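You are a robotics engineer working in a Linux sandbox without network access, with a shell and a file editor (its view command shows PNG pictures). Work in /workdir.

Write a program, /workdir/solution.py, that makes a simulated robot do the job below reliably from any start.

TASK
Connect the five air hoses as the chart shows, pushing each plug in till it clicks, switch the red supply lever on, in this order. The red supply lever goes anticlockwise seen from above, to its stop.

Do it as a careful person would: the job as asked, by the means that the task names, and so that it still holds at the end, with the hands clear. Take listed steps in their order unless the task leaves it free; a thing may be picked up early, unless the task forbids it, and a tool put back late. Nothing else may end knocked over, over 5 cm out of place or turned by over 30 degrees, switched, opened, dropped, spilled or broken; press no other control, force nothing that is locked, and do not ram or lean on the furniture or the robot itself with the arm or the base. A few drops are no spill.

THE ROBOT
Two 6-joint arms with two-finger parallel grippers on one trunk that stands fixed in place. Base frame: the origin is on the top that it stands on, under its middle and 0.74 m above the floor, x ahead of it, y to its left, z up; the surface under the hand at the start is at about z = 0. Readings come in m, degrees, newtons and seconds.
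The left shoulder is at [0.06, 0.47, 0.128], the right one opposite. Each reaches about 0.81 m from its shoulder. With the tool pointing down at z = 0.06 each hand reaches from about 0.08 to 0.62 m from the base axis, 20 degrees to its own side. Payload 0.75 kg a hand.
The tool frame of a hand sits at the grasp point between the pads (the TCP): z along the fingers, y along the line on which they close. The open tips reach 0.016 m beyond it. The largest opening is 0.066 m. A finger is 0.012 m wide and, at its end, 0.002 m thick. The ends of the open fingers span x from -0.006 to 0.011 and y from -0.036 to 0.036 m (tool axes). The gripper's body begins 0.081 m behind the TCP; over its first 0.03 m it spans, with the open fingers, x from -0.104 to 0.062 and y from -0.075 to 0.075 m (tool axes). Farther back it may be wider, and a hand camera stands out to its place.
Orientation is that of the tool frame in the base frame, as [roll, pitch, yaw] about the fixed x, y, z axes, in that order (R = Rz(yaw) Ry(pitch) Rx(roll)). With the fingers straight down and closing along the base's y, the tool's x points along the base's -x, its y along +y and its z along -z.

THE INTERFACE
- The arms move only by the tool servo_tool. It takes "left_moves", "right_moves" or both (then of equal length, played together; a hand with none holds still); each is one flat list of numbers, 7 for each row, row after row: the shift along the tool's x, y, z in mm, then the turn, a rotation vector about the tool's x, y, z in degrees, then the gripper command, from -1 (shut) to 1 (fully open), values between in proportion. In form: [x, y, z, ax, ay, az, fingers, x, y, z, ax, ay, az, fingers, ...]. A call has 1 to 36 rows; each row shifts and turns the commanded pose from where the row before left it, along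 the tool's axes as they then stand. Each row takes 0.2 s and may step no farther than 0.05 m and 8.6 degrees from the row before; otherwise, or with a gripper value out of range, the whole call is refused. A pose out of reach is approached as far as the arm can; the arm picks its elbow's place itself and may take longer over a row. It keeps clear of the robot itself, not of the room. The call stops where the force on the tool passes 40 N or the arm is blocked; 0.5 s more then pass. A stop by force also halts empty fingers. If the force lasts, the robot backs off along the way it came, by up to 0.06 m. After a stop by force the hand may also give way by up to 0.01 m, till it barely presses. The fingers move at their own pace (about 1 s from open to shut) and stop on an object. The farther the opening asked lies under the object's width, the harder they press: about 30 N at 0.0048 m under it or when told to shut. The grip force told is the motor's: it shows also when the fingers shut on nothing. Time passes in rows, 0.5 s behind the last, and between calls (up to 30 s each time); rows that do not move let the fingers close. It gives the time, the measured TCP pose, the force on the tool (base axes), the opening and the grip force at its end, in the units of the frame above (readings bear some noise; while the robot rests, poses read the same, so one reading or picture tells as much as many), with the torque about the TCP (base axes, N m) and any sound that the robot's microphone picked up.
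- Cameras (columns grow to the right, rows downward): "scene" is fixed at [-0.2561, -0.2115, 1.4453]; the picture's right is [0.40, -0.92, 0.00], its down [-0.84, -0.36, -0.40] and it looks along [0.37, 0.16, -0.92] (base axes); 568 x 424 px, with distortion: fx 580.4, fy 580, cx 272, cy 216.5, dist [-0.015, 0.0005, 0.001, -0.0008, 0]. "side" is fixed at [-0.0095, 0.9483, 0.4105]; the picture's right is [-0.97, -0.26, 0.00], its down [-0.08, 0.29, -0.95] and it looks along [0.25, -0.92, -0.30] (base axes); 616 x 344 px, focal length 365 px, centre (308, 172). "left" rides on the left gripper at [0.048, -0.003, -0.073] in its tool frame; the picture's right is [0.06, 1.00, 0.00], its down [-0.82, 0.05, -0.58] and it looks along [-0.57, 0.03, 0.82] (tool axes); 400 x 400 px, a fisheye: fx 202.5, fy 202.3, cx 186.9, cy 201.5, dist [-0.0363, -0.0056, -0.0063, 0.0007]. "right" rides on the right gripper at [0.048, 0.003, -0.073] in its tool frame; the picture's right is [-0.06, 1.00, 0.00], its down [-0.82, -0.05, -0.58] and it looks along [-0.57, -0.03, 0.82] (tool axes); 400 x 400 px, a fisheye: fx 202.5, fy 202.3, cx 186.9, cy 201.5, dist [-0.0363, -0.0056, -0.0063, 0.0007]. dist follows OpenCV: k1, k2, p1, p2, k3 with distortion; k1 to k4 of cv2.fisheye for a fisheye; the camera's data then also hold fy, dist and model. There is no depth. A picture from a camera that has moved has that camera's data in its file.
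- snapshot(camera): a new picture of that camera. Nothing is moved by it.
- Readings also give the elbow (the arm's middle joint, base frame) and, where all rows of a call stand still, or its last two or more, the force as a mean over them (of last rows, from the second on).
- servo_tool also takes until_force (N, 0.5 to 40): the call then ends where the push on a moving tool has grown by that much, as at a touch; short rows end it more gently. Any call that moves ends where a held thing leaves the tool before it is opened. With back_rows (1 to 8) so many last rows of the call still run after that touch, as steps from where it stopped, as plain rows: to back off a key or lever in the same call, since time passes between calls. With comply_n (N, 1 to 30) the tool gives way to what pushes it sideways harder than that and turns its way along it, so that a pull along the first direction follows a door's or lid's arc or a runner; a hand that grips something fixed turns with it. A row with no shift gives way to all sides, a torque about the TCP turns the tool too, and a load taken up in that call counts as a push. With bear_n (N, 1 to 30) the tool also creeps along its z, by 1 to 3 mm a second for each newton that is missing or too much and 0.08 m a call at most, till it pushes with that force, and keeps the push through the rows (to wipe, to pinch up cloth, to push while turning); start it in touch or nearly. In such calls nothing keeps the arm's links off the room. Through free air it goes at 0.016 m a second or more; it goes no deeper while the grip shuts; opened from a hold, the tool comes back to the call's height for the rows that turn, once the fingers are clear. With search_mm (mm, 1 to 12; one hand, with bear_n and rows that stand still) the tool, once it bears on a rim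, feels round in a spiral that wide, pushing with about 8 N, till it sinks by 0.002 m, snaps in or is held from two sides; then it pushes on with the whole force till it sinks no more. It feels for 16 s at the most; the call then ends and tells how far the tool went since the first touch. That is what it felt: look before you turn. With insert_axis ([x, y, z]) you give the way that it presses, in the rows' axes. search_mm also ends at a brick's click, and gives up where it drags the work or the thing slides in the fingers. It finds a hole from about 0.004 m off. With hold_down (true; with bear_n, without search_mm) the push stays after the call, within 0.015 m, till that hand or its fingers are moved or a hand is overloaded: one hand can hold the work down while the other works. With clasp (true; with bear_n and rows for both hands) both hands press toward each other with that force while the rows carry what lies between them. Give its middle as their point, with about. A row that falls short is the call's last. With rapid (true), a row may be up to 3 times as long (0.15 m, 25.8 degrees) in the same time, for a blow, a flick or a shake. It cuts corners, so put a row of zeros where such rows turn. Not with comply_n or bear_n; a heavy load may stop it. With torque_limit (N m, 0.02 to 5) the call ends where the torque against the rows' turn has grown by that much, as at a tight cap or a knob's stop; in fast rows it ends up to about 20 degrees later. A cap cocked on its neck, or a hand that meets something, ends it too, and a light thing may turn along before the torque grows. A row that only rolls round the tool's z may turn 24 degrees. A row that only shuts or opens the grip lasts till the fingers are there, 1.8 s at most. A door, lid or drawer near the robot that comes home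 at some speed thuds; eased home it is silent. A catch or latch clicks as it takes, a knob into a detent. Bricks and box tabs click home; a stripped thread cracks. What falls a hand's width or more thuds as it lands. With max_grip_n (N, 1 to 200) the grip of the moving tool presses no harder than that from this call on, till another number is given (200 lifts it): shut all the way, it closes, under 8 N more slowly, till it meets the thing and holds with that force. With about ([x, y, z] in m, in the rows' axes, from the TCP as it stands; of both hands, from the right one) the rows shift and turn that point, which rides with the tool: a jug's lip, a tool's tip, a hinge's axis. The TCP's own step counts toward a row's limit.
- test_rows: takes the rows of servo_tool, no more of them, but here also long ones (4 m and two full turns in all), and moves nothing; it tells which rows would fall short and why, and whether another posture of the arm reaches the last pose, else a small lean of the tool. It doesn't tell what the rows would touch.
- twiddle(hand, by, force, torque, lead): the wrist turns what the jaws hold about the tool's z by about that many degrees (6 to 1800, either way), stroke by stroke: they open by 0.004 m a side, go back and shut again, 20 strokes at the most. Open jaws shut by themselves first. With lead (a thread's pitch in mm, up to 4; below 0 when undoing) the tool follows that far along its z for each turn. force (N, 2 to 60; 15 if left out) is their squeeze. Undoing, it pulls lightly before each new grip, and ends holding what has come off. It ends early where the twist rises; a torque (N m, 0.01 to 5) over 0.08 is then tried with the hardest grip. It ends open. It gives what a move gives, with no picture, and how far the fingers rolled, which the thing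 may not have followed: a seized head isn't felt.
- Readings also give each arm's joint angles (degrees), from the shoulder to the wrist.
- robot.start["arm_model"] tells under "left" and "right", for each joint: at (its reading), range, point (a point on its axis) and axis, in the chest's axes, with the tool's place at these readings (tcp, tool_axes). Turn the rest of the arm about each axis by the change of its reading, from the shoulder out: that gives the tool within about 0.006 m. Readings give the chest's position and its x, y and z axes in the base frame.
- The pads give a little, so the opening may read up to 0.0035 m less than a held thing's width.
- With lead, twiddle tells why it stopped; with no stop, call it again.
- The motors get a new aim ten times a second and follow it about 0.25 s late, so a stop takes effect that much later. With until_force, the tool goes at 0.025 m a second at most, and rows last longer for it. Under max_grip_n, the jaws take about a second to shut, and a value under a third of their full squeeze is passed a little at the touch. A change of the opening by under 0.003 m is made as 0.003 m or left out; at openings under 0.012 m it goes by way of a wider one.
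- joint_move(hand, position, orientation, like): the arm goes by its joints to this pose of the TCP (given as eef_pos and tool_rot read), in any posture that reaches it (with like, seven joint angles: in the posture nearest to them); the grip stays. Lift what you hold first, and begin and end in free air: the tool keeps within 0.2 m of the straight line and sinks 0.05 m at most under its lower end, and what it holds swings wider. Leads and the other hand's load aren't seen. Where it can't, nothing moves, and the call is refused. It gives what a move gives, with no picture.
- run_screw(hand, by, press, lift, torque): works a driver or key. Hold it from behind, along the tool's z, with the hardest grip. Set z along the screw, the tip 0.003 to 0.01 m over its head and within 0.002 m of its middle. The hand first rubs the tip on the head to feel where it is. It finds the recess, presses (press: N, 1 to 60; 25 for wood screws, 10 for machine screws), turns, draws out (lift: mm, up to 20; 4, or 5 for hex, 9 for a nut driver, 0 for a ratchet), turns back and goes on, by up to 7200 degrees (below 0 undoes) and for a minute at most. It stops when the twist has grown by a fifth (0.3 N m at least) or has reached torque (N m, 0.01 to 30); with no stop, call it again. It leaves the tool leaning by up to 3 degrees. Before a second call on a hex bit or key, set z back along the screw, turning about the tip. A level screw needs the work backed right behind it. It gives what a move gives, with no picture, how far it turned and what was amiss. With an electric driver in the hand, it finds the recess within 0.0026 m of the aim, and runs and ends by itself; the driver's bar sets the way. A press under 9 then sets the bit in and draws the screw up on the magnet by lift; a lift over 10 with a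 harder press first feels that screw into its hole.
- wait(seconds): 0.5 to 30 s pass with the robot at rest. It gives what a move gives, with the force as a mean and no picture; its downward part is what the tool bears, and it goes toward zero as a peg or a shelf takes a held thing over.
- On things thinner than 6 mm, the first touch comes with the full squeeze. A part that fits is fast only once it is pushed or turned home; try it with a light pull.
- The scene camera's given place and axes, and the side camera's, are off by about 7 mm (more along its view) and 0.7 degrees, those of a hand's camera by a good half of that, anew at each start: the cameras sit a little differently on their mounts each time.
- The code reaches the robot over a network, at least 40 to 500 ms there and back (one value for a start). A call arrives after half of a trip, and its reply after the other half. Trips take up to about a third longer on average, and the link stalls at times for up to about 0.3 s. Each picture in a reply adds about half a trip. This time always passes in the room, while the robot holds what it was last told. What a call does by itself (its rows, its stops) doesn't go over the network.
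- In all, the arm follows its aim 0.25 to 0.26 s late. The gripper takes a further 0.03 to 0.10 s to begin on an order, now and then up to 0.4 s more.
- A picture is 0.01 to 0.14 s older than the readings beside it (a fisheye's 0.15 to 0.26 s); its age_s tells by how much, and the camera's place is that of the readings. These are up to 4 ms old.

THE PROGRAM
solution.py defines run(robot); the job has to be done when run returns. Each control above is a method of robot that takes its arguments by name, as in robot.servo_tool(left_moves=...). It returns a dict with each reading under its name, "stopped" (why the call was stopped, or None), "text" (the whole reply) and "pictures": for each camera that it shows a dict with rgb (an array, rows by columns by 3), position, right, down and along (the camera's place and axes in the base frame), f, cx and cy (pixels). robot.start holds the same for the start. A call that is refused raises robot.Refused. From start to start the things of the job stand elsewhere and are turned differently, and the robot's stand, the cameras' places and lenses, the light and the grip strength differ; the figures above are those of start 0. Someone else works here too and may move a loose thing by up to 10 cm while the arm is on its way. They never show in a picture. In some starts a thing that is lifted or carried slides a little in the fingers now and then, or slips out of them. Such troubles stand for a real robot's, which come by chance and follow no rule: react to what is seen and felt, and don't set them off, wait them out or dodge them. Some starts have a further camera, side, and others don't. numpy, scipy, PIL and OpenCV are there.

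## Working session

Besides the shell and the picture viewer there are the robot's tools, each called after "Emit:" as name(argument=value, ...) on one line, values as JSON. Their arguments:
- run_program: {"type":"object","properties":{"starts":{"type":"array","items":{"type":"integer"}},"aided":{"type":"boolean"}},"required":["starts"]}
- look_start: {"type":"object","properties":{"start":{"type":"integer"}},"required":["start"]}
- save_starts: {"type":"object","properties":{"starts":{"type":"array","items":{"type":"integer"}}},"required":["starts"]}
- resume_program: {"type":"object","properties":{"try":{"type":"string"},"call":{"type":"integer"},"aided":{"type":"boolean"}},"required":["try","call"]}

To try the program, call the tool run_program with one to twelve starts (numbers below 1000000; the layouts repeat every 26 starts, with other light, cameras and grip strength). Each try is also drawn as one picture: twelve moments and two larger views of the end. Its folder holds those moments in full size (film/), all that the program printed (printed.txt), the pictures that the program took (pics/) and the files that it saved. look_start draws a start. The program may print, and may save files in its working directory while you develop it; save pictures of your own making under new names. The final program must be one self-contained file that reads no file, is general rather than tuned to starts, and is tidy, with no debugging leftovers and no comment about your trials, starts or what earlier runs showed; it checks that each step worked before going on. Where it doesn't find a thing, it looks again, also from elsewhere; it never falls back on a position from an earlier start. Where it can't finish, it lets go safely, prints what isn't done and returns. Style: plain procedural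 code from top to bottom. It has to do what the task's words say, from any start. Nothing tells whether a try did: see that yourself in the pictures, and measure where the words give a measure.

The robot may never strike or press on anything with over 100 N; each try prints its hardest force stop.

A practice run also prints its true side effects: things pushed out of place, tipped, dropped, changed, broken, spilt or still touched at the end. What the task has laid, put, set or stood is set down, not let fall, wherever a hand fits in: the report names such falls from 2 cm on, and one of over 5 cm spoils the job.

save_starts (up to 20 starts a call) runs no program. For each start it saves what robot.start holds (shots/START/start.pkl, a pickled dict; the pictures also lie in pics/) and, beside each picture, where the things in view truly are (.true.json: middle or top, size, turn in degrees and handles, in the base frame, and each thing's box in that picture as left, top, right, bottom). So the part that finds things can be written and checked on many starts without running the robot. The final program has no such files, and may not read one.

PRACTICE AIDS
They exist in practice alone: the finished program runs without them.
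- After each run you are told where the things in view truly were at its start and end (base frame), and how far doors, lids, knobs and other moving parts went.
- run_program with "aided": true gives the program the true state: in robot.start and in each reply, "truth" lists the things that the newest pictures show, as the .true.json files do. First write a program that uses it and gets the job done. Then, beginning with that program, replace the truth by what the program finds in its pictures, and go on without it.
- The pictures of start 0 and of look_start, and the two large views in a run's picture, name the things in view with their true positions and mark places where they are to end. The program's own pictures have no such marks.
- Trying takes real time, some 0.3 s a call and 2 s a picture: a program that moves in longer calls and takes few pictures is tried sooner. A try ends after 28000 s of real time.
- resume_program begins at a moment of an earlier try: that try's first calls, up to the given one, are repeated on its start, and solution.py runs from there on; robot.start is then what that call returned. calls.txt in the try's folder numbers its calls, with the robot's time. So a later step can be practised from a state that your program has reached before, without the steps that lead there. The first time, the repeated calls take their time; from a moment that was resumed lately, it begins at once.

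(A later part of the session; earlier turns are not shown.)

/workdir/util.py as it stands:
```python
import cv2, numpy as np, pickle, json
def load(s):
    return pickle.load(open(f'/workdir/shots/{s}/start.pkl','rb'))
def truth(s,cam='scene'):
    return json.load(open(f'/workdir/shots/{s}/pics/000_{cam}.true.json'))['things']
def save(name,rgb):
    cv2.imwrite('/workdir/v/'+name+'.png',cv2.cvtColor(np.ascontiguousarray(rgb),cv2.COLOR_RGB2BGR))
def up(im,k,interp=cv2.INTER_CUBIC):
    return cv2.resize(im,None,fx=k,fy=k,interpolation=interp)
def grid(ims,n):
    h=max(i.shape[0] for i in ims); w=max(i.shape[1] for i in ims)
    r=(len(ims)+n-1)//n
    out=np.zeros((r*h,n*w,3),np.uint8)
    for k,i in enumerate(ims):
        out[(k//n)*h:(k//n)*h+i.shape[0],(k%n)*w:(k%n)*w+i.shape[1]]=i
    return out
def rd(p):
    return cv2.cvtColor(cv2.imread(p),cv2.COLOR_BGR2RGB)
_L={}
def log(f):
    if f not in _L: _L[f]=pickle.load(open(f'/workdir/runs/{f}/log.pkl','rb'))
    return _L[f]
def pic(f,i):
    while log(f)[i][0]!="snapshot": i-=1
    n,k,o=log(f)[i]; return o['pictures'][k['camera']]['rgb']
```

Emit:
run_program(starts=[331,332,333,334,335,337,315,336,326])

```text
start 331: the program ran to its end; ended at 1562 s after 821 calls; force stops 0; side effects: none; picture: runs/030_start331/film.png
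truly, at the start (base frame, m): green air hose middle [0.312, 0.216, 0.003]; green hose plug middle [0.293, 0.398, 0.008], turned 101.0 degrees; green hose plug middle [0.33, 0.034, 0.008], turned 44.0 degrees; blue air hose middle [0.228, -0.296, 0.005]; blue hose plug middle [0.247, -0.114, 0.008], turned 33.0 degrees; blue hose plug middle [0.231, -0.479, 0.008], turned 180.0 degrees; yellow air hose middle [0.219, 0.309, 0.005]; yellow hose plug middle [0.268, 0.485, 0.008], turned 107.0 degrees; yellow hose plug middle [0.169, 0.134, 0.008], turned 38.0 degrees; red air hose middle [0.223, 0.23, 0.003]; red hose plug middle [0.202, 0.411, 0.008], turned 80.0 degrees; red hose plug middle [0.243, 0.049, 0.008], turned 60.0 degrees; black air hose middle [0.228, -0.238, 0.003]; black hose plug middle [0.174, -0.065, 0.008], turned 108.0 degrees; black hose plug middle [0.276, -0.413, 0.008], turned 80.0 degrees; red supply lever middle [0.419, 0.155, 0.09], turned to 0.0 degrees (shut 0.0, open 90.0)
truly, at the end (base frame, m): green air hose middle [0.263, 0.234, 0.024]; green hose plug middle [0.362, 0.264, 0.045], turned -118.0 degrees; green hose plug middle [0.362, 0.194, 0.045], turned -87.0 degrees; blue air hose middle [0.266, 0.092, 0.026]; blue hose plug middle [0.362, 0.144, 0.045], turned -35.0 degrees; blue hose plug middle [0.362, 0.027, 0.045], turned 91.0 degrees; yellow air hose middle [0.284, 0.194, 0.035]; yellow hose plug middle [0.362, 0.309, 0.045], turned -69.0 degrees; yellow hose plug middle [0.362, 0.074, 0.045], turned 85.0 degrees; red air hose middle [0.265, -0.073, 0.028]; red hose plug middle [0.362, -0.019, 0.045], turned 88.0 degrees; red hose plug middle [0.362, -0.139, 0.045], turned -117.0 degrees; black air hose middle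 [0.273, -0.156, 0.028]; black hose plug middle [0.362, -0.066, 0.045], turned 95.0 degrees; black hose plug middle [0.362, -0.253, 0.045], turned -39.0 degrees; red supply lever middle [0.433, 0.169, 0.09], turned to 90.0 degrees (shut 0.0, open 90.0)
truly, parts that move: red supply lever turns from 0 (shut) to 90 (open) degrees: 0 at the start, 0 to 90 on the way, 90 at the end
The chart says: green START 1 to SUPPLY P1, blue SUPPLY P2 to MAIN 1, yellow START 2 to MAIN 14, red MAIN 4 to CYLINDER A, black MAIN 2 to CYLINDER B
The black hose has clicked into MAIN 2
The black hose has clicked into CYLINDER B
The red hose has clicked into CYLINDER A
The red hose has clicked into MAIN 4
The green hose has clicked into SUPPLY P1
The green hose has clicked into START 1
The blue hose has clicked into MAIN 1
The blue hose has clicked into SUPPLY P2
The yellow hose has clicked into START 2
The yellow hose has clicked into MAIN 14
All five hoses are connected and the supply is on.

start 332: the program ran to its end; ended at 959 s after 577 calls; force stops 0; side effects: none; picture: runs/030_start332/film.png
truly, at the start (base frame, m): green air hose middle [0.309, 0.24, 0.003]; green hose plug middle [0.314, 0.423, 0.008], turned 93.0 degrees; green hose plug middle [0.303, 0.057, 0.008], turned 36.0 degrees; blue air hose middle [0.182, -0.304, 0.003]; blue hose plug middle [0.146, -0.125, 0.008], turned 78.0 degrees; blue hose plug middle [0.219, -0.484, 0.008], turned 48.0 degrees; yellow air hose middle [0.164, 0.175, 0.003]; yellow hose plug middle [0.176, 0.358, 0.008], turned 43.0 degrees; yellow hose plug middle [0.153, -0.008, 0.008], turned 57.0 degrees; red air hose middle [0.238, 0.221, 0.003]; red hose plug middle [0.251, 0.404, 0.008], turned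 55.0 degrees; red hose plug middle [0.225, 0.039, 0.008], turned 40.0 degrees; black air hose middle [0.298, -0.299, 0.003]; black hose plug middle [0.284, -0.117, 0.008], turned 99.0 degrees; black hose plug middle [0.312, -0.482, 0.008], turned 42.0 degrees; red supply lever middle [0.419, 0.105, 0.09], turned to 0.0 degrees (shut 0.0, open 90.0)
truly, at the end (base frame, m): green air hose middle [0.263, 0.186, 0.024]; green hose plug middle [0.362, 0.214, 0.045], turned -93.0 degrees; green hose plug middle [0.362, 0.144, 0.045], turned 67.0 degrees; blue air hose middle [0.265, 0.042, 0.026]; blue hose plug middle [0.362, 0.094, 0.045], turned -94.0 degrees; blue hose plug middle [0.362, -0.023, 0.045], turned -131.0 degrees; yellow air hose middle [0.284, 0.143, 0.035]; yellow hose plug middle [0.362, 0.259, 0.045], turned -88.0 degrees; yellow hose plug middle [0.362, 0.024, 0.045], turned 60.0 degrees; red air hose middle [0.265, -0.124, 0.027]; red hose plug middle [0.362, -0.069, 0.045], turned 89.0 degrees; red hose plug middle [0.362, -0.189, 0.045], turned 27.0 degrees; black air hose middle [0.273, -0.206, 0.028]; black hose plug middle [0.362, -0.116, 0.045], turned 88.0 degrees; black hose plug middle [0.362, -0.303, 0.045], turned -134.0 degrees; red supply lever middle [0.433, 0.119, 0.09], turned to 90.0 degrees (shut 0.0, open 90.0)
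truly, parts that move: red supply lever turns from 0 (shut) to 90 (open) degrees: 0 at the start, 0 to 90 on the way, 90 at the end
The chart says: green START 1 to SUPPLY P1, blue SUPPLY P2 to MAIN 1, yellow START 2 to MAIN 14, red MAIN 4 to CYLINDER A, black MAIN 2 to CYLINDER B
The black hose has clicked into CYLINDER B
The black hose has clicked into MAIN 2
The red hose has clicked into CYLINDER A
The red hose has clicked into MAIN 4
The green hose has clicked into SUPPLY P1
The green hose has clicked into START 1
The blue hose has clicked into SUPPLY P2
The blue hose has clicked into MAIN 1
The yellow hose has clicked into MAIN 14
The yellow hose has clicked into START 2
All five hoses are connected and the supply is on.

start 333: the program ran to its end; ended at 1172 s after 681 calls; force stops 0; side effects: none; picture: runs/030_start333/film.png
truly, at the start (base frame, m): green air hose middle [0.2, 0.103, 0.004]; green hose plug middle [0.255, 0.278, 0.008], turned 72.0 degrees; green hose plug middle [0.146, -0.071, 0.008], turned 28.0 degrees; blue air hose middle [0.12, -0.143, 0.003]; blue hose plug middle [0.128, 0.04, 0.008], turned 64.0 degrees; blue hose plug middle [0.112, -0.326, 0.008], turned 34.0 degrees; yellow air hose middle [0.287, 0.303, 0.003]; yellow hose plug middle [0.24, 0.479, 0.008], turned 62.0 degrees; yellow hose plug middle [0.335, 0.126, 0.008], turned 75.0 degrees; red air hose middle [0.212, 0.254, 0.003]; red hose plug middle [0.181, 0.434, 0.008], turned 67.0 degrees; red hose plug middle [0.244, 0.074, 0.008], turned 59.0 degrees; black air hose middle [0.277, -0.176, 0.003]; black hose plug middle [0.222, -0.002, 0.008], turned 113.0 degrees; black hose plug middle [0.333, -0.35, 0.008], turned 55.0 degrees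; red supply lever middle [0.419, 0.155, 0.09], turned to 0.0 degrees (shut 0.0, open 90.0)
truly, at the end (base frame, m): green air hose middle [0.263, 0.235, 0.024]; green hose plug middle [0.362, 0.264, 0.045], turned -43.0 degrees; green hose plug middle [0.362, 0.194, 0.045], turned 21.0 degrees; blue air hose middle [0.266, 0.093, 0.025]; blue hose plug middle [0.362, 0.144, 0.045], turned -99.0 degrees; blue hose plug middle [0.362, 0.027, 0.045], turned 89.0 degrees; yellow air hose middle [0.284, 0.192, 0.035]; yellow hose plug middle [0.362, 0.309, 0.045], turned -112.0 degrees; yellow hose plug middle [0.362, 0.074, 0.045], turned -89.0 degrees; red air hose middle [0.265, -0.073, 0.028]; red hose plug middle [0.362, -0.019, 0.045], turned 86.0 degrees; red hose plug middle [0.362, -0.139, 0.045], turned 89.0 degrees; black air hose middle [0.273, -0.156, 0.028]; black hose plug middle [0.362, -0.066, 0.045], turned 89.0 degrees; black hose plug middle [0.362, -0.253, 0.045], turned -5.0 degrees; red supply lever middle [0.433, 0.169, 0.09], turned to 90.0 degrees (shut 0.0, open 90.0)
truly, parts that move: red supply lever turns from 0 (shut) to 90 (open) degrees: 0 at the start, 0 to 90 on the way, 90 at the end
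The chart says: green START 1 to SUPPLY P1, blue SUPPLY P2 to MAIN 1, yellow START 2 to MAIN 14, red MAIN 4 to CYLINDER A, black MAIN 2 to CYLINDER B
The black hose has clicked into CYLINDER B
The black hose has clicked into MAIN 2
The green hose has clicked into SUPPLY P1
The green hose has clicked into START 1
The red hose has clicked into MAIN 4
The red hose has clicked into CYLINDER A
The blue hose has clicked into SUPPLY P2
The blue hose has clicked into MAIN 1
The yellow hose has clicked into MAIN 14
The yellow hose has clicked into START 2
All five hoses are connected and the supply is on.

start 334: the program ran to its end; ended at 1279 s after 779 calls; force stops 0; side effects: none; picture: runs/030_start334/film.png
truly, at the start (base frame, m): green air hose middle [0.318, 0.248, 0.003]; green hose plug middle [0.307, 0.431, 0.008], turned 105.0 degrees; green hose plug middle [0.33, 0.066, 0.008], turned 42.0 degrees; blue air hose middle [0.161, -0.233, 0.003]; blue hose plug middle [0.121, -0.054, 0.008], turned 80.0 degrees; blue hose plug middle [0.201, -0.411, 0.008], turned 50.0 degrees; yellow air hose middle [0.216, 0.197, 0.004]; yellow hose plug middle [0.158, 0.371, 0.008], turned 148.0 degrees; yellow hose plug middle [0.275, 0.024, 0.008], turned 109.0 degrees; red air hose middle [0.272, 0.171, 0.003]; red hose plug middle [0.329, 0.345, 0.008], turned 71.0 degrees; red hose plug middle [0.215, -0.003, 0.008], turned -9.0 degrees; black air hose middle [0.305, -0.217, 0.003]; black hose plug middle [0.34, -0.037, 0.008], turned 84.0 degrees; black hose plug middle [0.27, -0.396, 0.008], turned 27.0 degrees; red supply lever middle [0.419, 0.155, 0.09], turned to 0.0 degrees (shut 0.0, open 90.0)
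truly, at the end (base frame, m): green air hose middle [0.263, 0.233, 0.024]; green hose plug middle [0.362, 0.264, 0.045], turned -87.0 degrees; green hose plug middle [0.362, 0.194, 0.045], turned -89.0 degrees; blue air hose middle [0.266, 0.092, 0.025]; blue hose plug middle [0.362, 0.144, 0.045], turned -100.0 degrees; blue hose plug middle [0.362, 0.027, 0.045], turned 90.0 degrees; yellow air hose middle [0.284, 0.194, 0.034]; yellow hose plug middle [0.362, 0.309, 0.045], turned -94.0 degrees; yellow hose plug middle [0.362, 0.074, 0.045], turned 87.0 degrees; red air hose middle [0.265, -0.075, 0.027]; red hose plug middle [0.362, -0.019, 0.045], turned 90.0 degrees; red hose plug middle [0.362, -0.139, 0.045], turned 90.0 degrees; black air hose middle [0.273, -0.155, 0.03]; black hose plug middle [0.362, -0.066, 0.045], turned -90.0 degrees; black hose plug middle [0.362, -0.253, 0.045], turned -153.0 degrees; red supply lever middle [0.433, 0.169, 0.09], turned to 90.0 degrees (shut 0.0, open 90.0)
truly, parts that move: red supply lever turns from 0 (shut) to 90 (open) degrees: 0 at the start, 0 to 90 on the way, 90 at the end
The chart says: green START 1 to SUPPLY P1, blue SUPPLY P2 to MAIN 1, yellow START 2 to MAIN 14, red MAIN 4 to CYLINDER A, black MAIN 2 to CYLINDER B
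The black hose has clicked into MAIN 2
The black hose has clicked into CYLINDER B
The red hose has clicked into CYLINDER A
The red hose has clicked into MAIN 4
The green hose has clicked into SUPPLY P1
The green hose has clicked into START 1
The blue hose has clicked into SUPPLY P2
The blue hose has clicked into MAIN 1
The yellow hose has clicked into START 2
The yellow hose has clicked into MAIN 14
All five hoses are connected and the supply is on.

start 335: the program ran to its end; ended at 1290 s after 657 calls; force stops 0; side effects: none; picture: runs/030_start335/film.png
truly, at the start (base frame, m): green air hose middle [0.309, 0.178, 0.003]; green hose plug middle [0.314, 0.361, 0.008], turned 92.0 degrees; green hose plug middle [0.304, -0.005, 0.008], turned 35.0 degrees; blue air hose middle [0.068, -0.107, 0.003]; blue hose plug middle [0.102, 0.072, 0.008], turned 56.0 degrees; blue hose plug middle [0.034, -0.287, 0.008], turned 26.0 degrees; yellow air hose middle [0.182, 0.279, 0.003]; yellow hose plug middle [0.197, 0.461, 0.008], turned 42.0 degrees; yellow hose plug middle [0.167, 0.096, 0.008], turned 56.0 degrees; red air hose middle [0.329, 0.347, 0.003]; red hose plug middle [0.325, 0.53, 0.008], turned 61.0 degrees; red hose plug middle [0.332, 0.164, 0.008], turned 46.0 degrees; black air hose middle [0.291, -0.256, 0.003]; black hose plug middle [0.304, -0.073, 0.008], turned 91.0 degrees; black hose plug middle [0.279, -0.438, 0.008], turned 34.0 degrees; red supply lever middle [0.419, 0.155, 0.09], turned to 0.0 degrees (shut 0.0, open 90.0)
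truly, at the end (base frame, m): green air hose middle [0.263, 0.232, 0.024]; green hose plug middle [0.362, 0.264, 0.045], turned -88.0 degrees; green hose plug middle [0.362, 0.194, 0.045], turned 84.0 degrees; blue air hose middle [0.265, 0.091, 0.026]; blue hose plug middle [0.362, 0.144, 0.045], turned 91.0 degrees; blue hose plug middle [0.362, 0.027, 0.045], turned 73.0 degrees; yellow air hose middle [0.284, 0.193, 0.035]; yellow hose plug middle [0.362, 0.309, 0.045], turned -109.0 degrees; yellow hose plug middle [0.362, 0.074, 0.045], turned 85.0 degrees; red air hose middle [0.265, -0.074, 0.027]; red hose plug middle [0.362, -0.019, 0.045], turned 90.0 degrees; red hose plug middle [0.362, -0.139, 0.045], turned 48.0 degrees; black air hose middle [0.273, -0.156, 0.028]; black hose plug middle [0.362, -0.066, 0.045], turned 98.0 degrees; black hose plug middle [0.362, -0.253, 0.045], turned 78.0 degrees; red supply lever middle [0.433, 0.169, 0.09], turned to 90.0 degrees (shut 0.0, open 90.0)
truly, parts that move: red supply lever turns from 0 (shut) to 90 (open) degrees: 0 at the start, 0 to 90 on the way, 90 at the end
The chart says: green START 1 to SUPPLY P1, blue SUPPLY P2 to MAIN 1, yellow START 2 to MAIN 14, red MAIN 4 to CYLINDER A, black MAIN 2 to CYLINDER B
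The black hose has clicked into MAIN 2
The black hose has clicked into CYLINDER B
The red hose has clicked into CYLINDER A
The red hose has clicked into MAIN 4
The green hose has clicked into START 1
The green hose has clicked into SUPPLY P1
The blue hose has clicked into SUPPLY P2
The blue hose has clicked into MAIN 1
The yellow hose has clicked into MAIN 14
The yellow hose has clicked into START 2
All five hoses are connected and the supply is on.

start 337: the program ran to its end; ended at 1144 s after 615 calls; force stops 0; side effects: none; picture: runs/030_start337/film.png
truly, at the start (base frame, m): green air hose middle [0.347, 0.281, 0.003]; green hose plug middle [0.395, 0.455, 0.008], turned 116.0 degrees; green hose plug middle [0.31, 0.103, 0.008], turned 57.0 degrees; blue air hose middle [0.25, -0.265, 0.003]; blue hose plug middle [0.303, -0.09, 0.008], turned -30.0 degrees; blue hose plug middle [0.192, -0.439, 0.008], turned -96.0 degrees; yellow air hose middle [0.197, 0.296, 0.003]; yellow hose plug middle [0.192, 0.479, 0.008], turned 48.0 degrees; yellow hose plug middle [0.203, 0.113, 0.008], turned 62.0 degrees; red air hose middle [0.241, 0.261, 0.003]; red hose plug middle [0.242, 0.444, 0.008], turned 59.0 degrees; red hose plug middle [0.24, 0.078, 0.008], turned 44.0 degrees; black air hose middle [0.174, -0.156, 0.003]; black hose plug middle [0.124, 0.02, 0.008], turned -137.0 degrees; black hose plug middle [0.225, -0.332, 0.008], turned 15.0 degrees; red supply lever middle [0.419, 0.155, 0.09], turned to 0.0 degrees (shut 0.0, open 90.0)
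truly, at the end (base frame, m): green air hose middle [0.263, 0.233, 0.024]; green hose plug middle [0.362, 0.264, 0.045], turned -97.0 degrees; green hose plug middle [0.362, 0.194, 0.045], turned -84.0 degrees; blue air hose middle [0.265, 0.091, 0.026]; blue hose plug middle [0.362, 0.144, 0.045], turned 91.0 degrees; blue hose plug middle [0.362, 0.027, 0.045], turned 76.0 degrees; yellow air hose middle [0.284, 0.193, 0.035]; yellow hose plug middle [0.362, 0.309, 0.045], turned 40.0 degrees; yellow hose plug middle [0.362, 0.074, 0.045], turned 79.0 degrees; red air hose middle [0.266, -0.075, 0.026]; red hose plug middle [0.362, -0.019, 0.045], turned 93.0 degrees; red hose plug middle [0.362, -0.139, 0.045], turned -102.0 degrees; black air hose middle [0.272, -0.155, 0.031]; black hose plug middle [0.362, -0.066, 0.045], turned 101.0 degrees; black hose plug middle [0.362, -0.253, 0.045], turned -165.0 degrees; red supply lever middle [0.433, 0.169, 0.09], turned to 90.0 degrees (shut 0.0, open 90.0)
truly, parts that move: red supply lever turns from 0 (shut) to 90 (open) degrees: 0 at the start, 0 to 90 on the way, 90 at the end
The chart says: green START 1 to SUPPLY P1, blue SUPPLY P2 to MAIN 1, yellow START 2 to MAIN 14, red MAIN 4 to CYLINDER A, black MAIN 2 to CYLINDER B
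The red hose has clicked into MAIN 4
The red hose has clicked into CYLINDER A
The green hose has clicked into START 1
The green hose has clicked into SUPPLY P1
The black hose has clicked into MAIN 2
The black hose has clicked into CYLINDER B
The blue hose has clicked into SUPPLY P2
The blue hose has clicked into MAIN 1
The yellow hose has clicked into MAIN 14
The yellow hose has clicked into START 2
All five hoses are connected and the supply is on.

start 315: the program ran to its end; ended at 1484 s after 789 calls; force stops 0; side effects: none; picture: runs/030_start315/film.png
truly, at the start (base frame, m): green air hose middle [0.271, 0.136, 0.003]; green hose plug middle [0.253, 0.318, 0.008], turned 107.0 degrees; green hose plug middle [0.28, -0.046, 0.008], turned 48.0 degrees; blue air hose middle [0.285, -0.288, 0.003]; blue hose plug middle [0.261, -0.106, 0.008], turned 75.0 degrees; blue hose plug middle [0.31, -0.469, 0.008], turned 45.0 degrees; yellow air hose middle [0.133, 0.109, 0.003]; yellow hose plug middle [0.113, 0.289, 0.008], turned 140.0 degrees; yellow hose plug middle [0.202, -0.058, 0.008], turned -156.0 degrees; red air hose middle [0.274, 0.296, 0.003]; red hose plug middle [0.256, 0.478, 0.008], turned 62.0 degrees; red hose plug middle [0.291, 0.114, 0.008], turned 41.0 degrees; black air hose middle [0.146, -0.182, 0.009]; black hose plug middle [0.223, -0.02, 0.009], turned 58.0 degrees; black hose plug middle [0.108, -0.36, 0.008], turned -3.0 degrees; red supply lever middle [0.369, 0.105, 0.09], turned to 0.0 degrees (shut 0.0, open 90.0)
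truly, at the end (base frame, m): green air hose middle [0.213, 0.183, 0.024]; green hose plug middle [0.312, 0.214, 0.045], turned -88.0 degrees; green hose plug middle [0.312, 0.144, 0.045], turned -139.0 degrees; blue air hose middle [0.214, 0.043, 0.03]; blue hose plug middle [0.312, 0.094, 0.045], turned -69.0 degrees; blue hose plug middle [0.312, -0.023, 0.045], turned -103.0 degrees; yellow air hose middle [0.234, 0.143, 0.035]; yellow hose plug middle [0.312, 0.259, 0.045], turned -72.0 degrees; yellow hose plug middle [0.312, 0.024, 0.045], turned -97.0 degrees; red air hose middle [0.216, -0.123, 0.026]; red hose plug middle [0.312, -0.069, 0.045], turned 81.0 degrees; red hose plug middle [0.312, -0.189, 0.045], turned -96.0 degrees; black air hose middle [0.223, -0.205, 0.029]; black hose plug middle [0.312, -0.116, 0.045], turned -78.0 degrees; black hose plug middle [0.312, -0.303, 0.045], turned -83.0 degrees; red supply lever middle [0.383, 0.119, 0.09], turned to 90.0 degrees (shut 0.0, open 90.0)
truly, parts that move: red supply lever turns from 0 (shut) to 90 (open) degrees: 0 at the start, 0 to 90 on the way, 90 at the end
The chart says: green START 1 to SUPPLY P1, blue SUPPLY P2 to MAIN 1, yellow START 2 to MAIN 14, red MAIN 4 to CYLINDER A, black MAIN 2 to CYLINDER B
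The green hose has clicked into START 1
The green hose has clicked into SUPPLY P1
The yellow hose has clicked into MAIN 14
The yellow hose has clicked into START 2
The red hose has clicked into CYLINDER A
The red hose has clicked into MAIN 4
The black hose has clicked into CYLINDER B
The black hose has clicked into MAIN 2
The blue hose has clicked into MAIN 1
The blue hose has clicked into SUPPLY P2
All five hoses are connected and the supply is on.

start 336: the program ran to its end; ended at 1460 s after 771 calls; force stops 0; side effects: none; picture: runs/030_start336/film.png
truly, at the start (base frame, m): green air hose middle [0.263, 0.155, 0.003]; green hose plug middle [0.257, 0.338, 0.008], turned 98.0 degrees; green hose plug middle [0.269, -0.028, 0.008], turned 39.0 degrees; blue air hose middle [0.068, -0.105, 0.003]; blue hose plug middle [0.095, 0.076, 0.008], turned 58.0 degrees; blue hose plug middle [0.041, -0.286, 0.008], turned 28.0 degrees; yellow air hose middle [0.19, 0.145, 0.004]; yellow hose plug middle [0.21, 0.327, 0.008], turned 84.0 degrees; yellow hose plug middle [0.175, -0.037, 0.008], turned -14.0 degrees; red air hose middle [0.202, 0.282, 0.003]; red hose plug middle [0.208, 0.465, 0.008], turned -135.0 degrees; red hose plug middle [0.197, 0.1, 0.008], turned -8.0 degrees; black air hose middle [0.249, -0.223, 0.003]; black hose plug middle [0.23, -0.041, 0.008], turned 101.0 degrees; black hose plug middle [0.267, -0.405, 0.008], turned 43.0 degrees; red supply lever middle [0.369, 0.155, 0.09], turned to 0.0 degrees (shut 0.0, open 90.0)
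truly, at the end (base frame, m): green air hose middle [0.213, 0.23, 0.025]; green hose plug middle [0.312, 0.194, 0.045], turned -90.0 degrees; green hose plug middle [0.312, 0.264, 0.045], turned -90.0 degrees; blue air hose middle [0.215, 0.085, 0.024]; blue hose plug middle [0.312, 0.144, 0.045], turned -120.0 degrees; blue hose plug middle [0.312, 0.027, 0.045], turned 90.0 degrees; yellow air hose middle [0.236, 0.196, 0.031]; yellow hose plug middle [0.312, 0.309, 0.045], turned -86.0 degrees; yellow hose plug middle [0.312, 0.074, 0.045], turned 90.0 degrees; red air hose middle [0.216, -0.074, 0.026]; red hose plug middle [0.312, -0.019, 0.045], turned 96.0 degrees; red hose plug middle [0.312, -0.139, 0.045], turned -139.0 degrees; black air hose middle [0.225, -0.153, 0.028]; black hose plug middle [0.312, -0.066, 0.045], turned 88.0 degrees; black hose plug middle [0.312, -0.253, 0.045], turned 60.0 degrees; red supply lever middle [0.383, 0.169, 0.09], turned to 90.0 degrees (shut 0.0, open 90.0)
truly, parts that move: red supply lever turns from 0 (shut) to 90 (open) degrees: 0 at the start, 0 to 90 on the way, 90 at the end
The chart says: green START 1 to SUPPLY P1, blue SUPPLY P2 to MAIN 1, yellow START 2 to MAIN 14, red MAIN 4 to CYLINDER A, black MAIN 2 to CYLINDER B
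The black hose has clicked into CYLINDER B
The black hose has clicked into MAIN 2
The black hose has come out of MAIN 2
The black hose has clicked into MAIN 2
The blue hose has clicked into MAIN 1
The blue hose has clicked into SUPPLY P2
The yellow hose has clicked into START 2
The yellow hose has clicked into MAIN 14
The red hose has clicked into MAIN 4
The red hose has clicked into CYLINDER A
The green hose has clicked into START 1
The green hose has clicked into SUPPLY P1
All five hoses are connected and the supply is on.

start 326: the program ran to its end; ended at 1041 s after 610 calls; force stops 0; side effects: none; picture: runs/030_start326/film.png
truly, at the start (base frame, m): green air hose middle [0.298, 0.225, 0.003]; green hose plug middle [0.304, 0.408, 0.008], turned 93.0 degrees; green hose plug middle [0.291, 0.043, 0.008], turned 36.0 degrees; blue air hose middle [0.256, -0.259, 0.003]; blue hose plug middle [0.309, -0.083, 0.008], turned -139.0 degrees; blue hose plug middle [0.197, -0.433, 0.008], turned -112.0 degrees; yellow air hose middle [0.171, 0.126, 0.003]; yellow hose plug middle [0.163, 0.309, 0.008], turned 37.0 degrees; yellow hose plug middle [0.18, -0.057, 0.008], turned 51.0 degrees; red air hose middle [0.245, 0.235, 0.003]; red hose plug middle [0.258, 0.417, 0.008], turned 55.0 degrees; red hose plug middle [0.232, 0.052, 0.008], turned 40.0 degrees; black air hose middle [0.233, -0.172, 0.005]; black hose plug middle [0.193, 0.006, 0.008], turned -175.0 degrees; black hose plug middle [0.27, -0.351, 0.008], turned 65.0 degrees; red supply lever middle [0.419, 0.155, 0.09], turned to 0.0 degrees (shut 0.0, open 90.0)
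truly, at the end (base frame, m): green air hose middle [0.263, 0.233, 0.024]; green hose plug middle [0.362, 0.264, 0.045], turned -90.0 degrees; green hose plug middle [0.362, 0.194, 0.045], turned 81.0 degrees; blue air hose middle [0.265, 0.088, 0.024]; blue hose plug middle [0.362, 0.144, 0.045], turned -97.0 degrees; blue hose plug middle [0.362, 0.027, 0.045], turned 86.0 degrees; yellow air hose middle [0.285, 0.194, 0.035]; yellow hose plug middle [0.362, 0.309, 0.045], turned -90.0 degrees; yellow hose plug middle [0.362, 0.074, 0.045], turned -90.0 degrees; red air hose middle [0.265, -0.074, 0.029]; red hose plug middle [0.362, -0.019, 0.045], turned 89.0 degrees; red hose plug middle [0.362, -0.139, 0.045], turned 90.0 degrees; black air hose middle [0.274, -0.16, 0.029]; black hose plug middle [0.362, -0.066, 0.045], turned -90.0 degrees; black hose plug middle [0.362, -0.253, 0.045], turned -90.0 degrees; red supply lever middle [0.433, 0.169, 0.09], turned to 90.0 degrees (shut 0.0, open 90.0)
truly, parts that move: red supply lever turns from 0 (shut) to 90 (open) degrees: 0 at the start, 0 to 90 on the way, 90 at the end
The chart says: green START 1 to SUPPLY P1, blue SUPPLY P2 to MAIN 1, yellow START 2 to MAIN 14, red MAIN 4 to CYLINDER A, black MAIN 2 to CYLINDER B
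The green hose has clicked into START 1
The green hose has clicked into SUPPLY P1
The blue hose has clicked into SUPPLY P2
The blue hose has clicked into MAIN 1
The yellow hose has clicked into START 2
The yellow hose has clicked into MAIN 14
The black hose has clicked into CYLINDER B
The black hose has clicked into MAIN 2
The red hose has clicked into CYLINDER A
The red hose has clicked into MAIN 4
All five hoses are connected and the supply is on.
```

View /workdir/runs/030_start336/film.png

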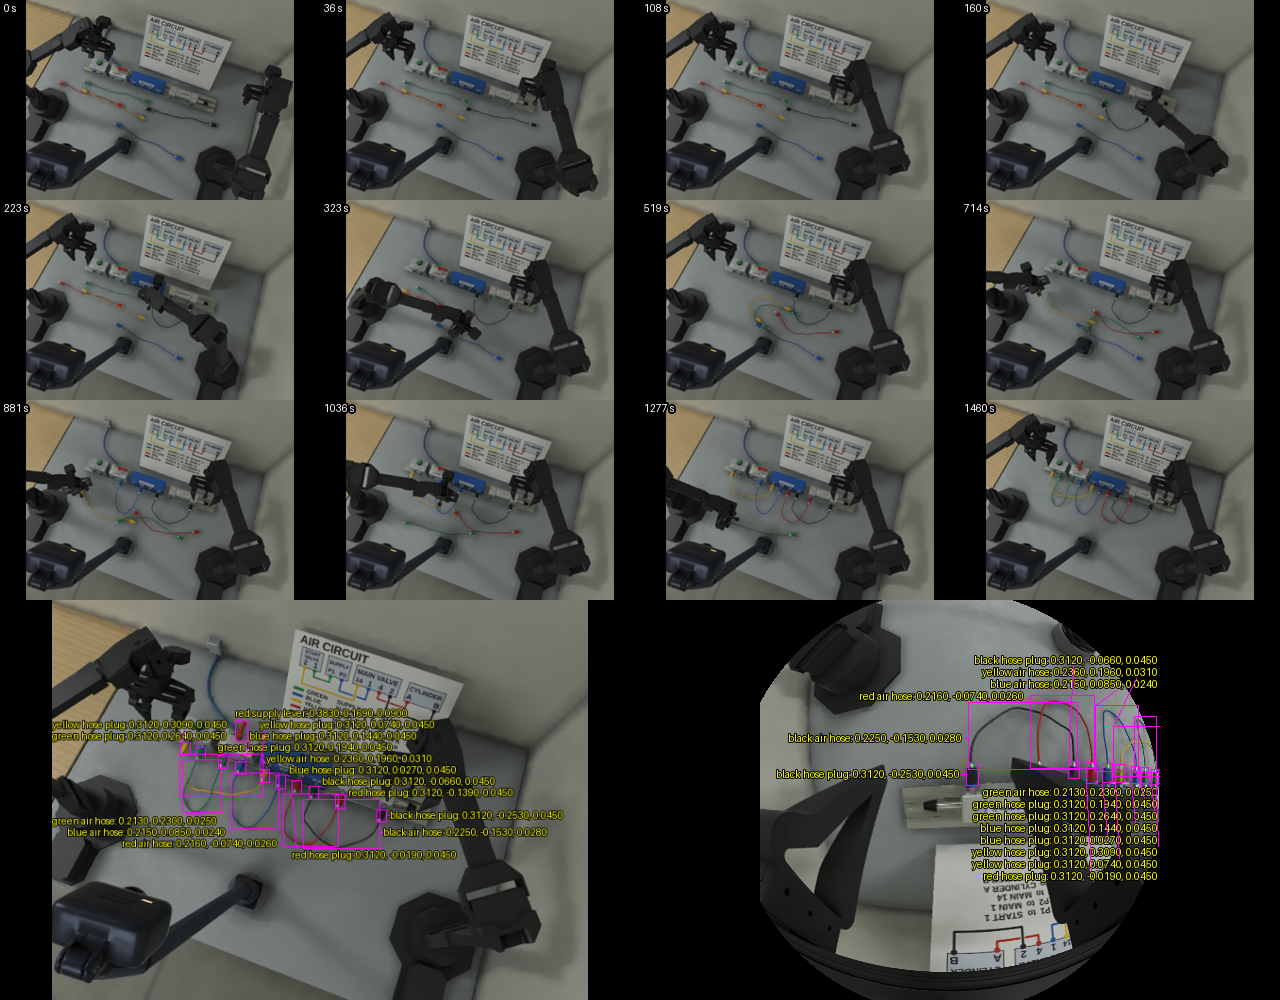

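```bash
cd /workdir && ls runs/030_start336 | head; ls runs/030_start336/pics | wc -l; df -h /workdir | tail -1; grep -n -i "pop\|thud\|crack\|stopp" runs/030_start336/calls.txt | head; head -5 runs/030_start336/calls.txt | cut -c1-200
```

```text
calls.txt
film
film.png
pics
printed.txt
solution.py
308
/dev/vda        252G   12G   70G  15% /
1 1.3 s servo_tool
2 2.8 s servo_tool
3 3.1 s snapshot
4 6.7 s servo_tool
5 6.9 s snapshot
```

```bash
cd /workdir && ls runs/030_start336/pics | grep png | head -70 | tr '\n' ' '; echo; awk '$2>150 && $2<300' runs/030_start336/calls.txt | grep -v servo_tool | tr '\n' ';'; cat pics.py | head -30; ls runs/030_start336/film
```

```text
000_left.png 000_right.png 000_scene.png 000_side.png 003_scene.png 005_left.png 008_left.png 010_left.png 013_left.png 015_left.png 018_left.png 020_left.png 023_left.png 025_left.png 028_left.png 030_right.png 033_right.png 035_right.png 038_right.png 040_right.png 043_right.png 045_right.png 048_right.png 050_right.png 053_right.png 057_right.png 058_left.png 061_left.png 066_right.png 070_right.png 078_right.png 086_right.png 116_right.png 120_right.png 121_left.png 124_right.png 133_right.png 140_right.png 163_right.png 166_right.png 167_left.png 169_left.png 174_right.png 179_left.png 183_right.png 188_left.png 203_left.png 207_left.png 208_right.png 210_left.png 223_left.png 226_left.png 227_right.png 229_right.png 232_right.png 247_right.png 250_right.png 251_left.png 255_left.png 258_left.png 270_left.png 273_left.png 274_right.png 276_right.png 281_left.png 285_right.png 290_left.png 294_right.png 310_right.png 312_right.png 
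95 184.4 s snapshot;97 189.6 s joint_move;98 189.9 s snapshot;99 191.2 s snapshot;101 200.2 s snapshot;109 211.6 s snapshot;116 221.4 s snapshot;136 248.7 s snapshot;138 253.7 s joint_move;139 254.0 s snapshot;140 255.0 s snapshot;142 260.9 s snapshot;144 267.1 s joint_move;146 271.9 s snapshot;148 278.2 s joint_move;150 283.0 s snapshot;152 289.4 s joint_move;154 294.3 s snapshot;# python3 pics.py folder:i,j,k folder:i ...  [-s scale] [-n cols]
from util import *; import sys
a=sys.argv[1:]; s=1.0; n=3; crop=None
if '-s' in a: i=a.index('-s'); s=float(a[i+1]); del a[i:i+2]
if '-n' in a: i=a.index('-n'); n=int(a[i+1]); del a[i:i+2]
if '-c' in a: a.remove('-c'); crop=(slice(110,290),slice(120,260))
ims=[]
for x in a:
    f,I=x.split(':')
    for i in I.split(','):
        im=pic(f,int(i)); im=up(im[crop] if crop else im,s).copy(); cv2.putText(im,f[-2:]+' '+i,(2,14),0,0.5,(255,255,0),1); ims.append(im)
save('a',grid(ims,n))
00_0s.png
01_36s.png
02_108s.png
03_160s.png
04_223s.png
05_323s.png
06_519s.png
07_714s.png
08_881s.png
09_1036s.png
10_1277s.png
11_1460s.png
```

```bash
cd /workdir && python3 - <<'E'
import cv2,glob,numpy as np
fs=sorted(glob.glob('runs/030_start336/pics/*.png'))
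sel=[f for f in fs if 116<=int(f.split('/')[-1][:3])<=210]
print(len(sel))
ims=[]
for f in sel[:16]:
    im=cv2.resize(cv2.imread(f),(340,340)); cv2.putText(im,f.split('/')[-1][:-4],(2,14),0,0.5,(0,255,255),1); ims.append(im)
while len(ims)%4: ims.append(ims[0]*0)
cv2.imwrite('v/a.png',np.vstack([np.hstack(ims[i:i+4]) for i in range(0,len(ims),4)]))
E
awk '$2>60 && $2<330' runs/030_start336/calls.txt | awk '{printf "%s:%s:%s ", $1,$2,substr($4,1,3)}'
```

```text
18
36:60.3:ser 37:60.6:sna 38:64.3:ser 39:64.6:sna 40:68.7:ser 41:68.9:sna 42:88.3:ser 43:88.5:sna 44:93.2:ser 45:94.1:joi 46:94.4:sna 47:95.9:sna 48:101.7:ser 49:102.0:sna 50:107.8:ser 51:108.7:joi 52:113.3:ser 53:113.6:sna 54:126.6:ser 55:126.8:sna 56:128.8:ser 57:130.6:ser 58:132.4:ser 59:134.0:ser 60:135.4:ser 61:136.9:ser 62:137.2:sna 63:142.3:ser 64:143.9:ser 65:145.3:ser 66:146.7:ser 67:147.8:ser 68:149.0:ser 69:149.2:sna 70:150.8:ser 71:152.0:ser 72:153.2:ser 73:154.3:ser 74:155.4:ser 75:156.6:ser 76:158.3:ser 77:159.5:ser 78:160.7:ser 79:161.8:ser 80:163.0:ser 81:164.2:ser 82:165.4:ser 83:166.6:ser 84:167.8:ser 85:168.9:ser 86:170.1:ser 87:171.3:ser 88:172.5:ser 89:174.1:ser 90:175.2:ser 91:176.6:ser 92:178.6:ser 93:179.9:ser 94:184.1:ser 95:184.4:sna 96:188.7:ser 97:189.6:joi 98:189.9:sna 99:191.2:sna 100:200.0:ser 101:200.2:sna 102:202.1:ser 103:204.0:ser 104:205.7:ser 105:207.1:ser 106:208.4:ser 107:210.0:ser 108:211.4:ser 109:211.6:sna 110:214.8:ser 111:216.1:ser 112:217.5:ser 113:218.8:ser 114:220.0:ser 115:221.2:ser 116:221.4:sna 117:223.0:ser 118:224.2:ser 119:225.3:ser 120:226.5:ser 121:227.7:ser 122:228.8:ser 123:230.0:ser 124:231.1:ser 125:232.3:ser 126:233.5:ser 127:234.7:ser 128:235.9:ser 129:237.4:ser 130:239.0:ser 131:240.2:ser 132:241.7:ser 133:243.3:ser 134:244.7:ser 135:248.4:ser 136:248.7:sna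 137:252.7:ser 138:253.7:joi 139:254.0:sna 140:255.0:sna 141:260.6:ser 142:260.9:sna 143:266.1:ser 144:267.1:joi 145:271.6:ser 146:271.9:sna 147:277.2:ser 148:278.2:joi 149:282.8:ser 150:283.0:sna 151:288.5:ser 152:289.4:joi 153:294.0:ser 154:294.3:sna 155:304.8:ser 156:305.9:joi 157:310.0:ser 158:310.2:sna 159:312.4:ser 160:314.2:ser 161:316.0:ser 162:317.4:ser 163:318.5:ser 164:320.0:ser 165:323.0:ser 166:324.4:ser 167:326.0:ser 168:327.4:ser 169:328.6:ser 
```

View /workdir/v/a.png

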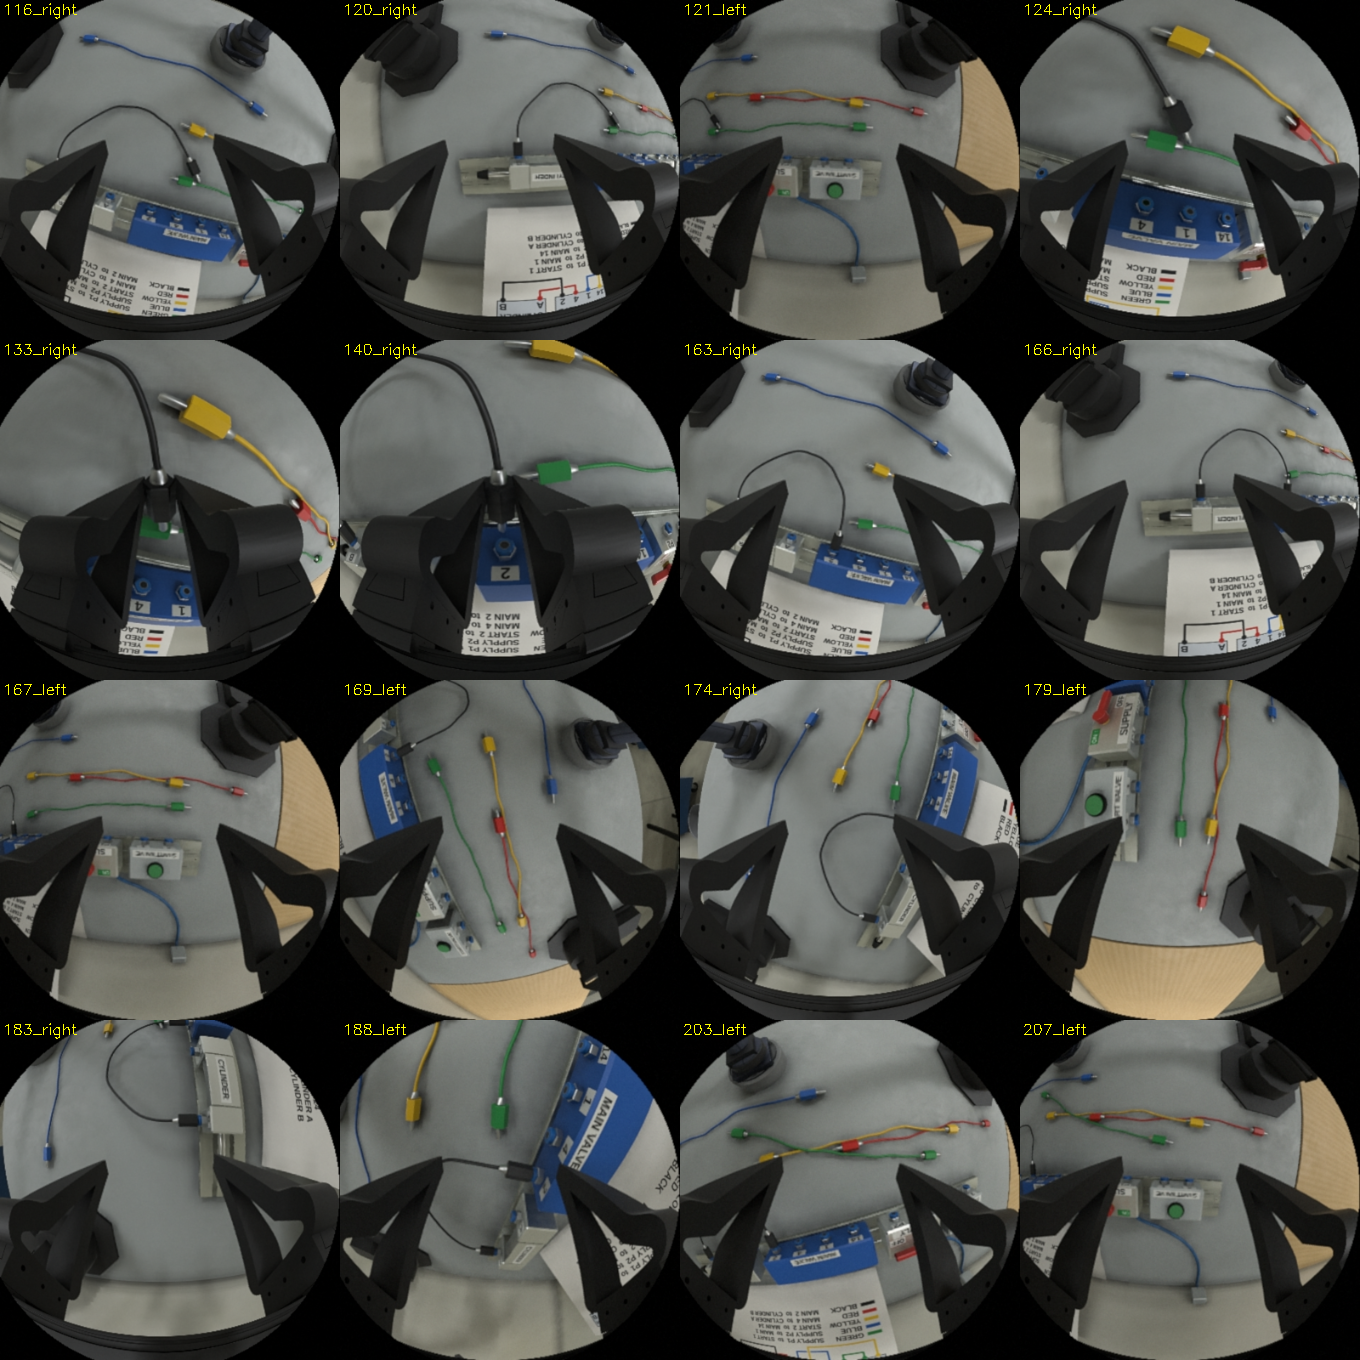

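```bash
cd /workdir && cat > sheet.py <<'E'
import cv2,glob,numpy as np,sys
fs=sorted(glob.glob('runs/%s/pics/*.png'%sys.argv[1]),key=lambda f:int(f.split('/')[-1].split('_')[0]))
a,b=int(sys.argv[2]),int(sys.argv[3]); st=int(sys.argv[4]) if len(sys.argv)>4 else 1
sel=[f for f in fs if a<=int(f.split('/')[-1].split('_')[0])<=b][::st]
print(len(sel))
ims=[]
for f in sel[:20]:
    im=cv2.resize(cv2.imread(f),(300,300)); cv2.putText(im,f.split('/')[-1][:-4],(2,14),0,0.5,(0,255,255),1); ims.append(im)
while len(ims)%5: ims.append(ims[0]*0)
cv2.imwrite('v/a.png',np.vstack([np.hstack(ims[i:i+5]) for i in range(0,len(ims),5)]))
E
python3 sheet.py 030_start336 208 420 2
```

```text
20
```

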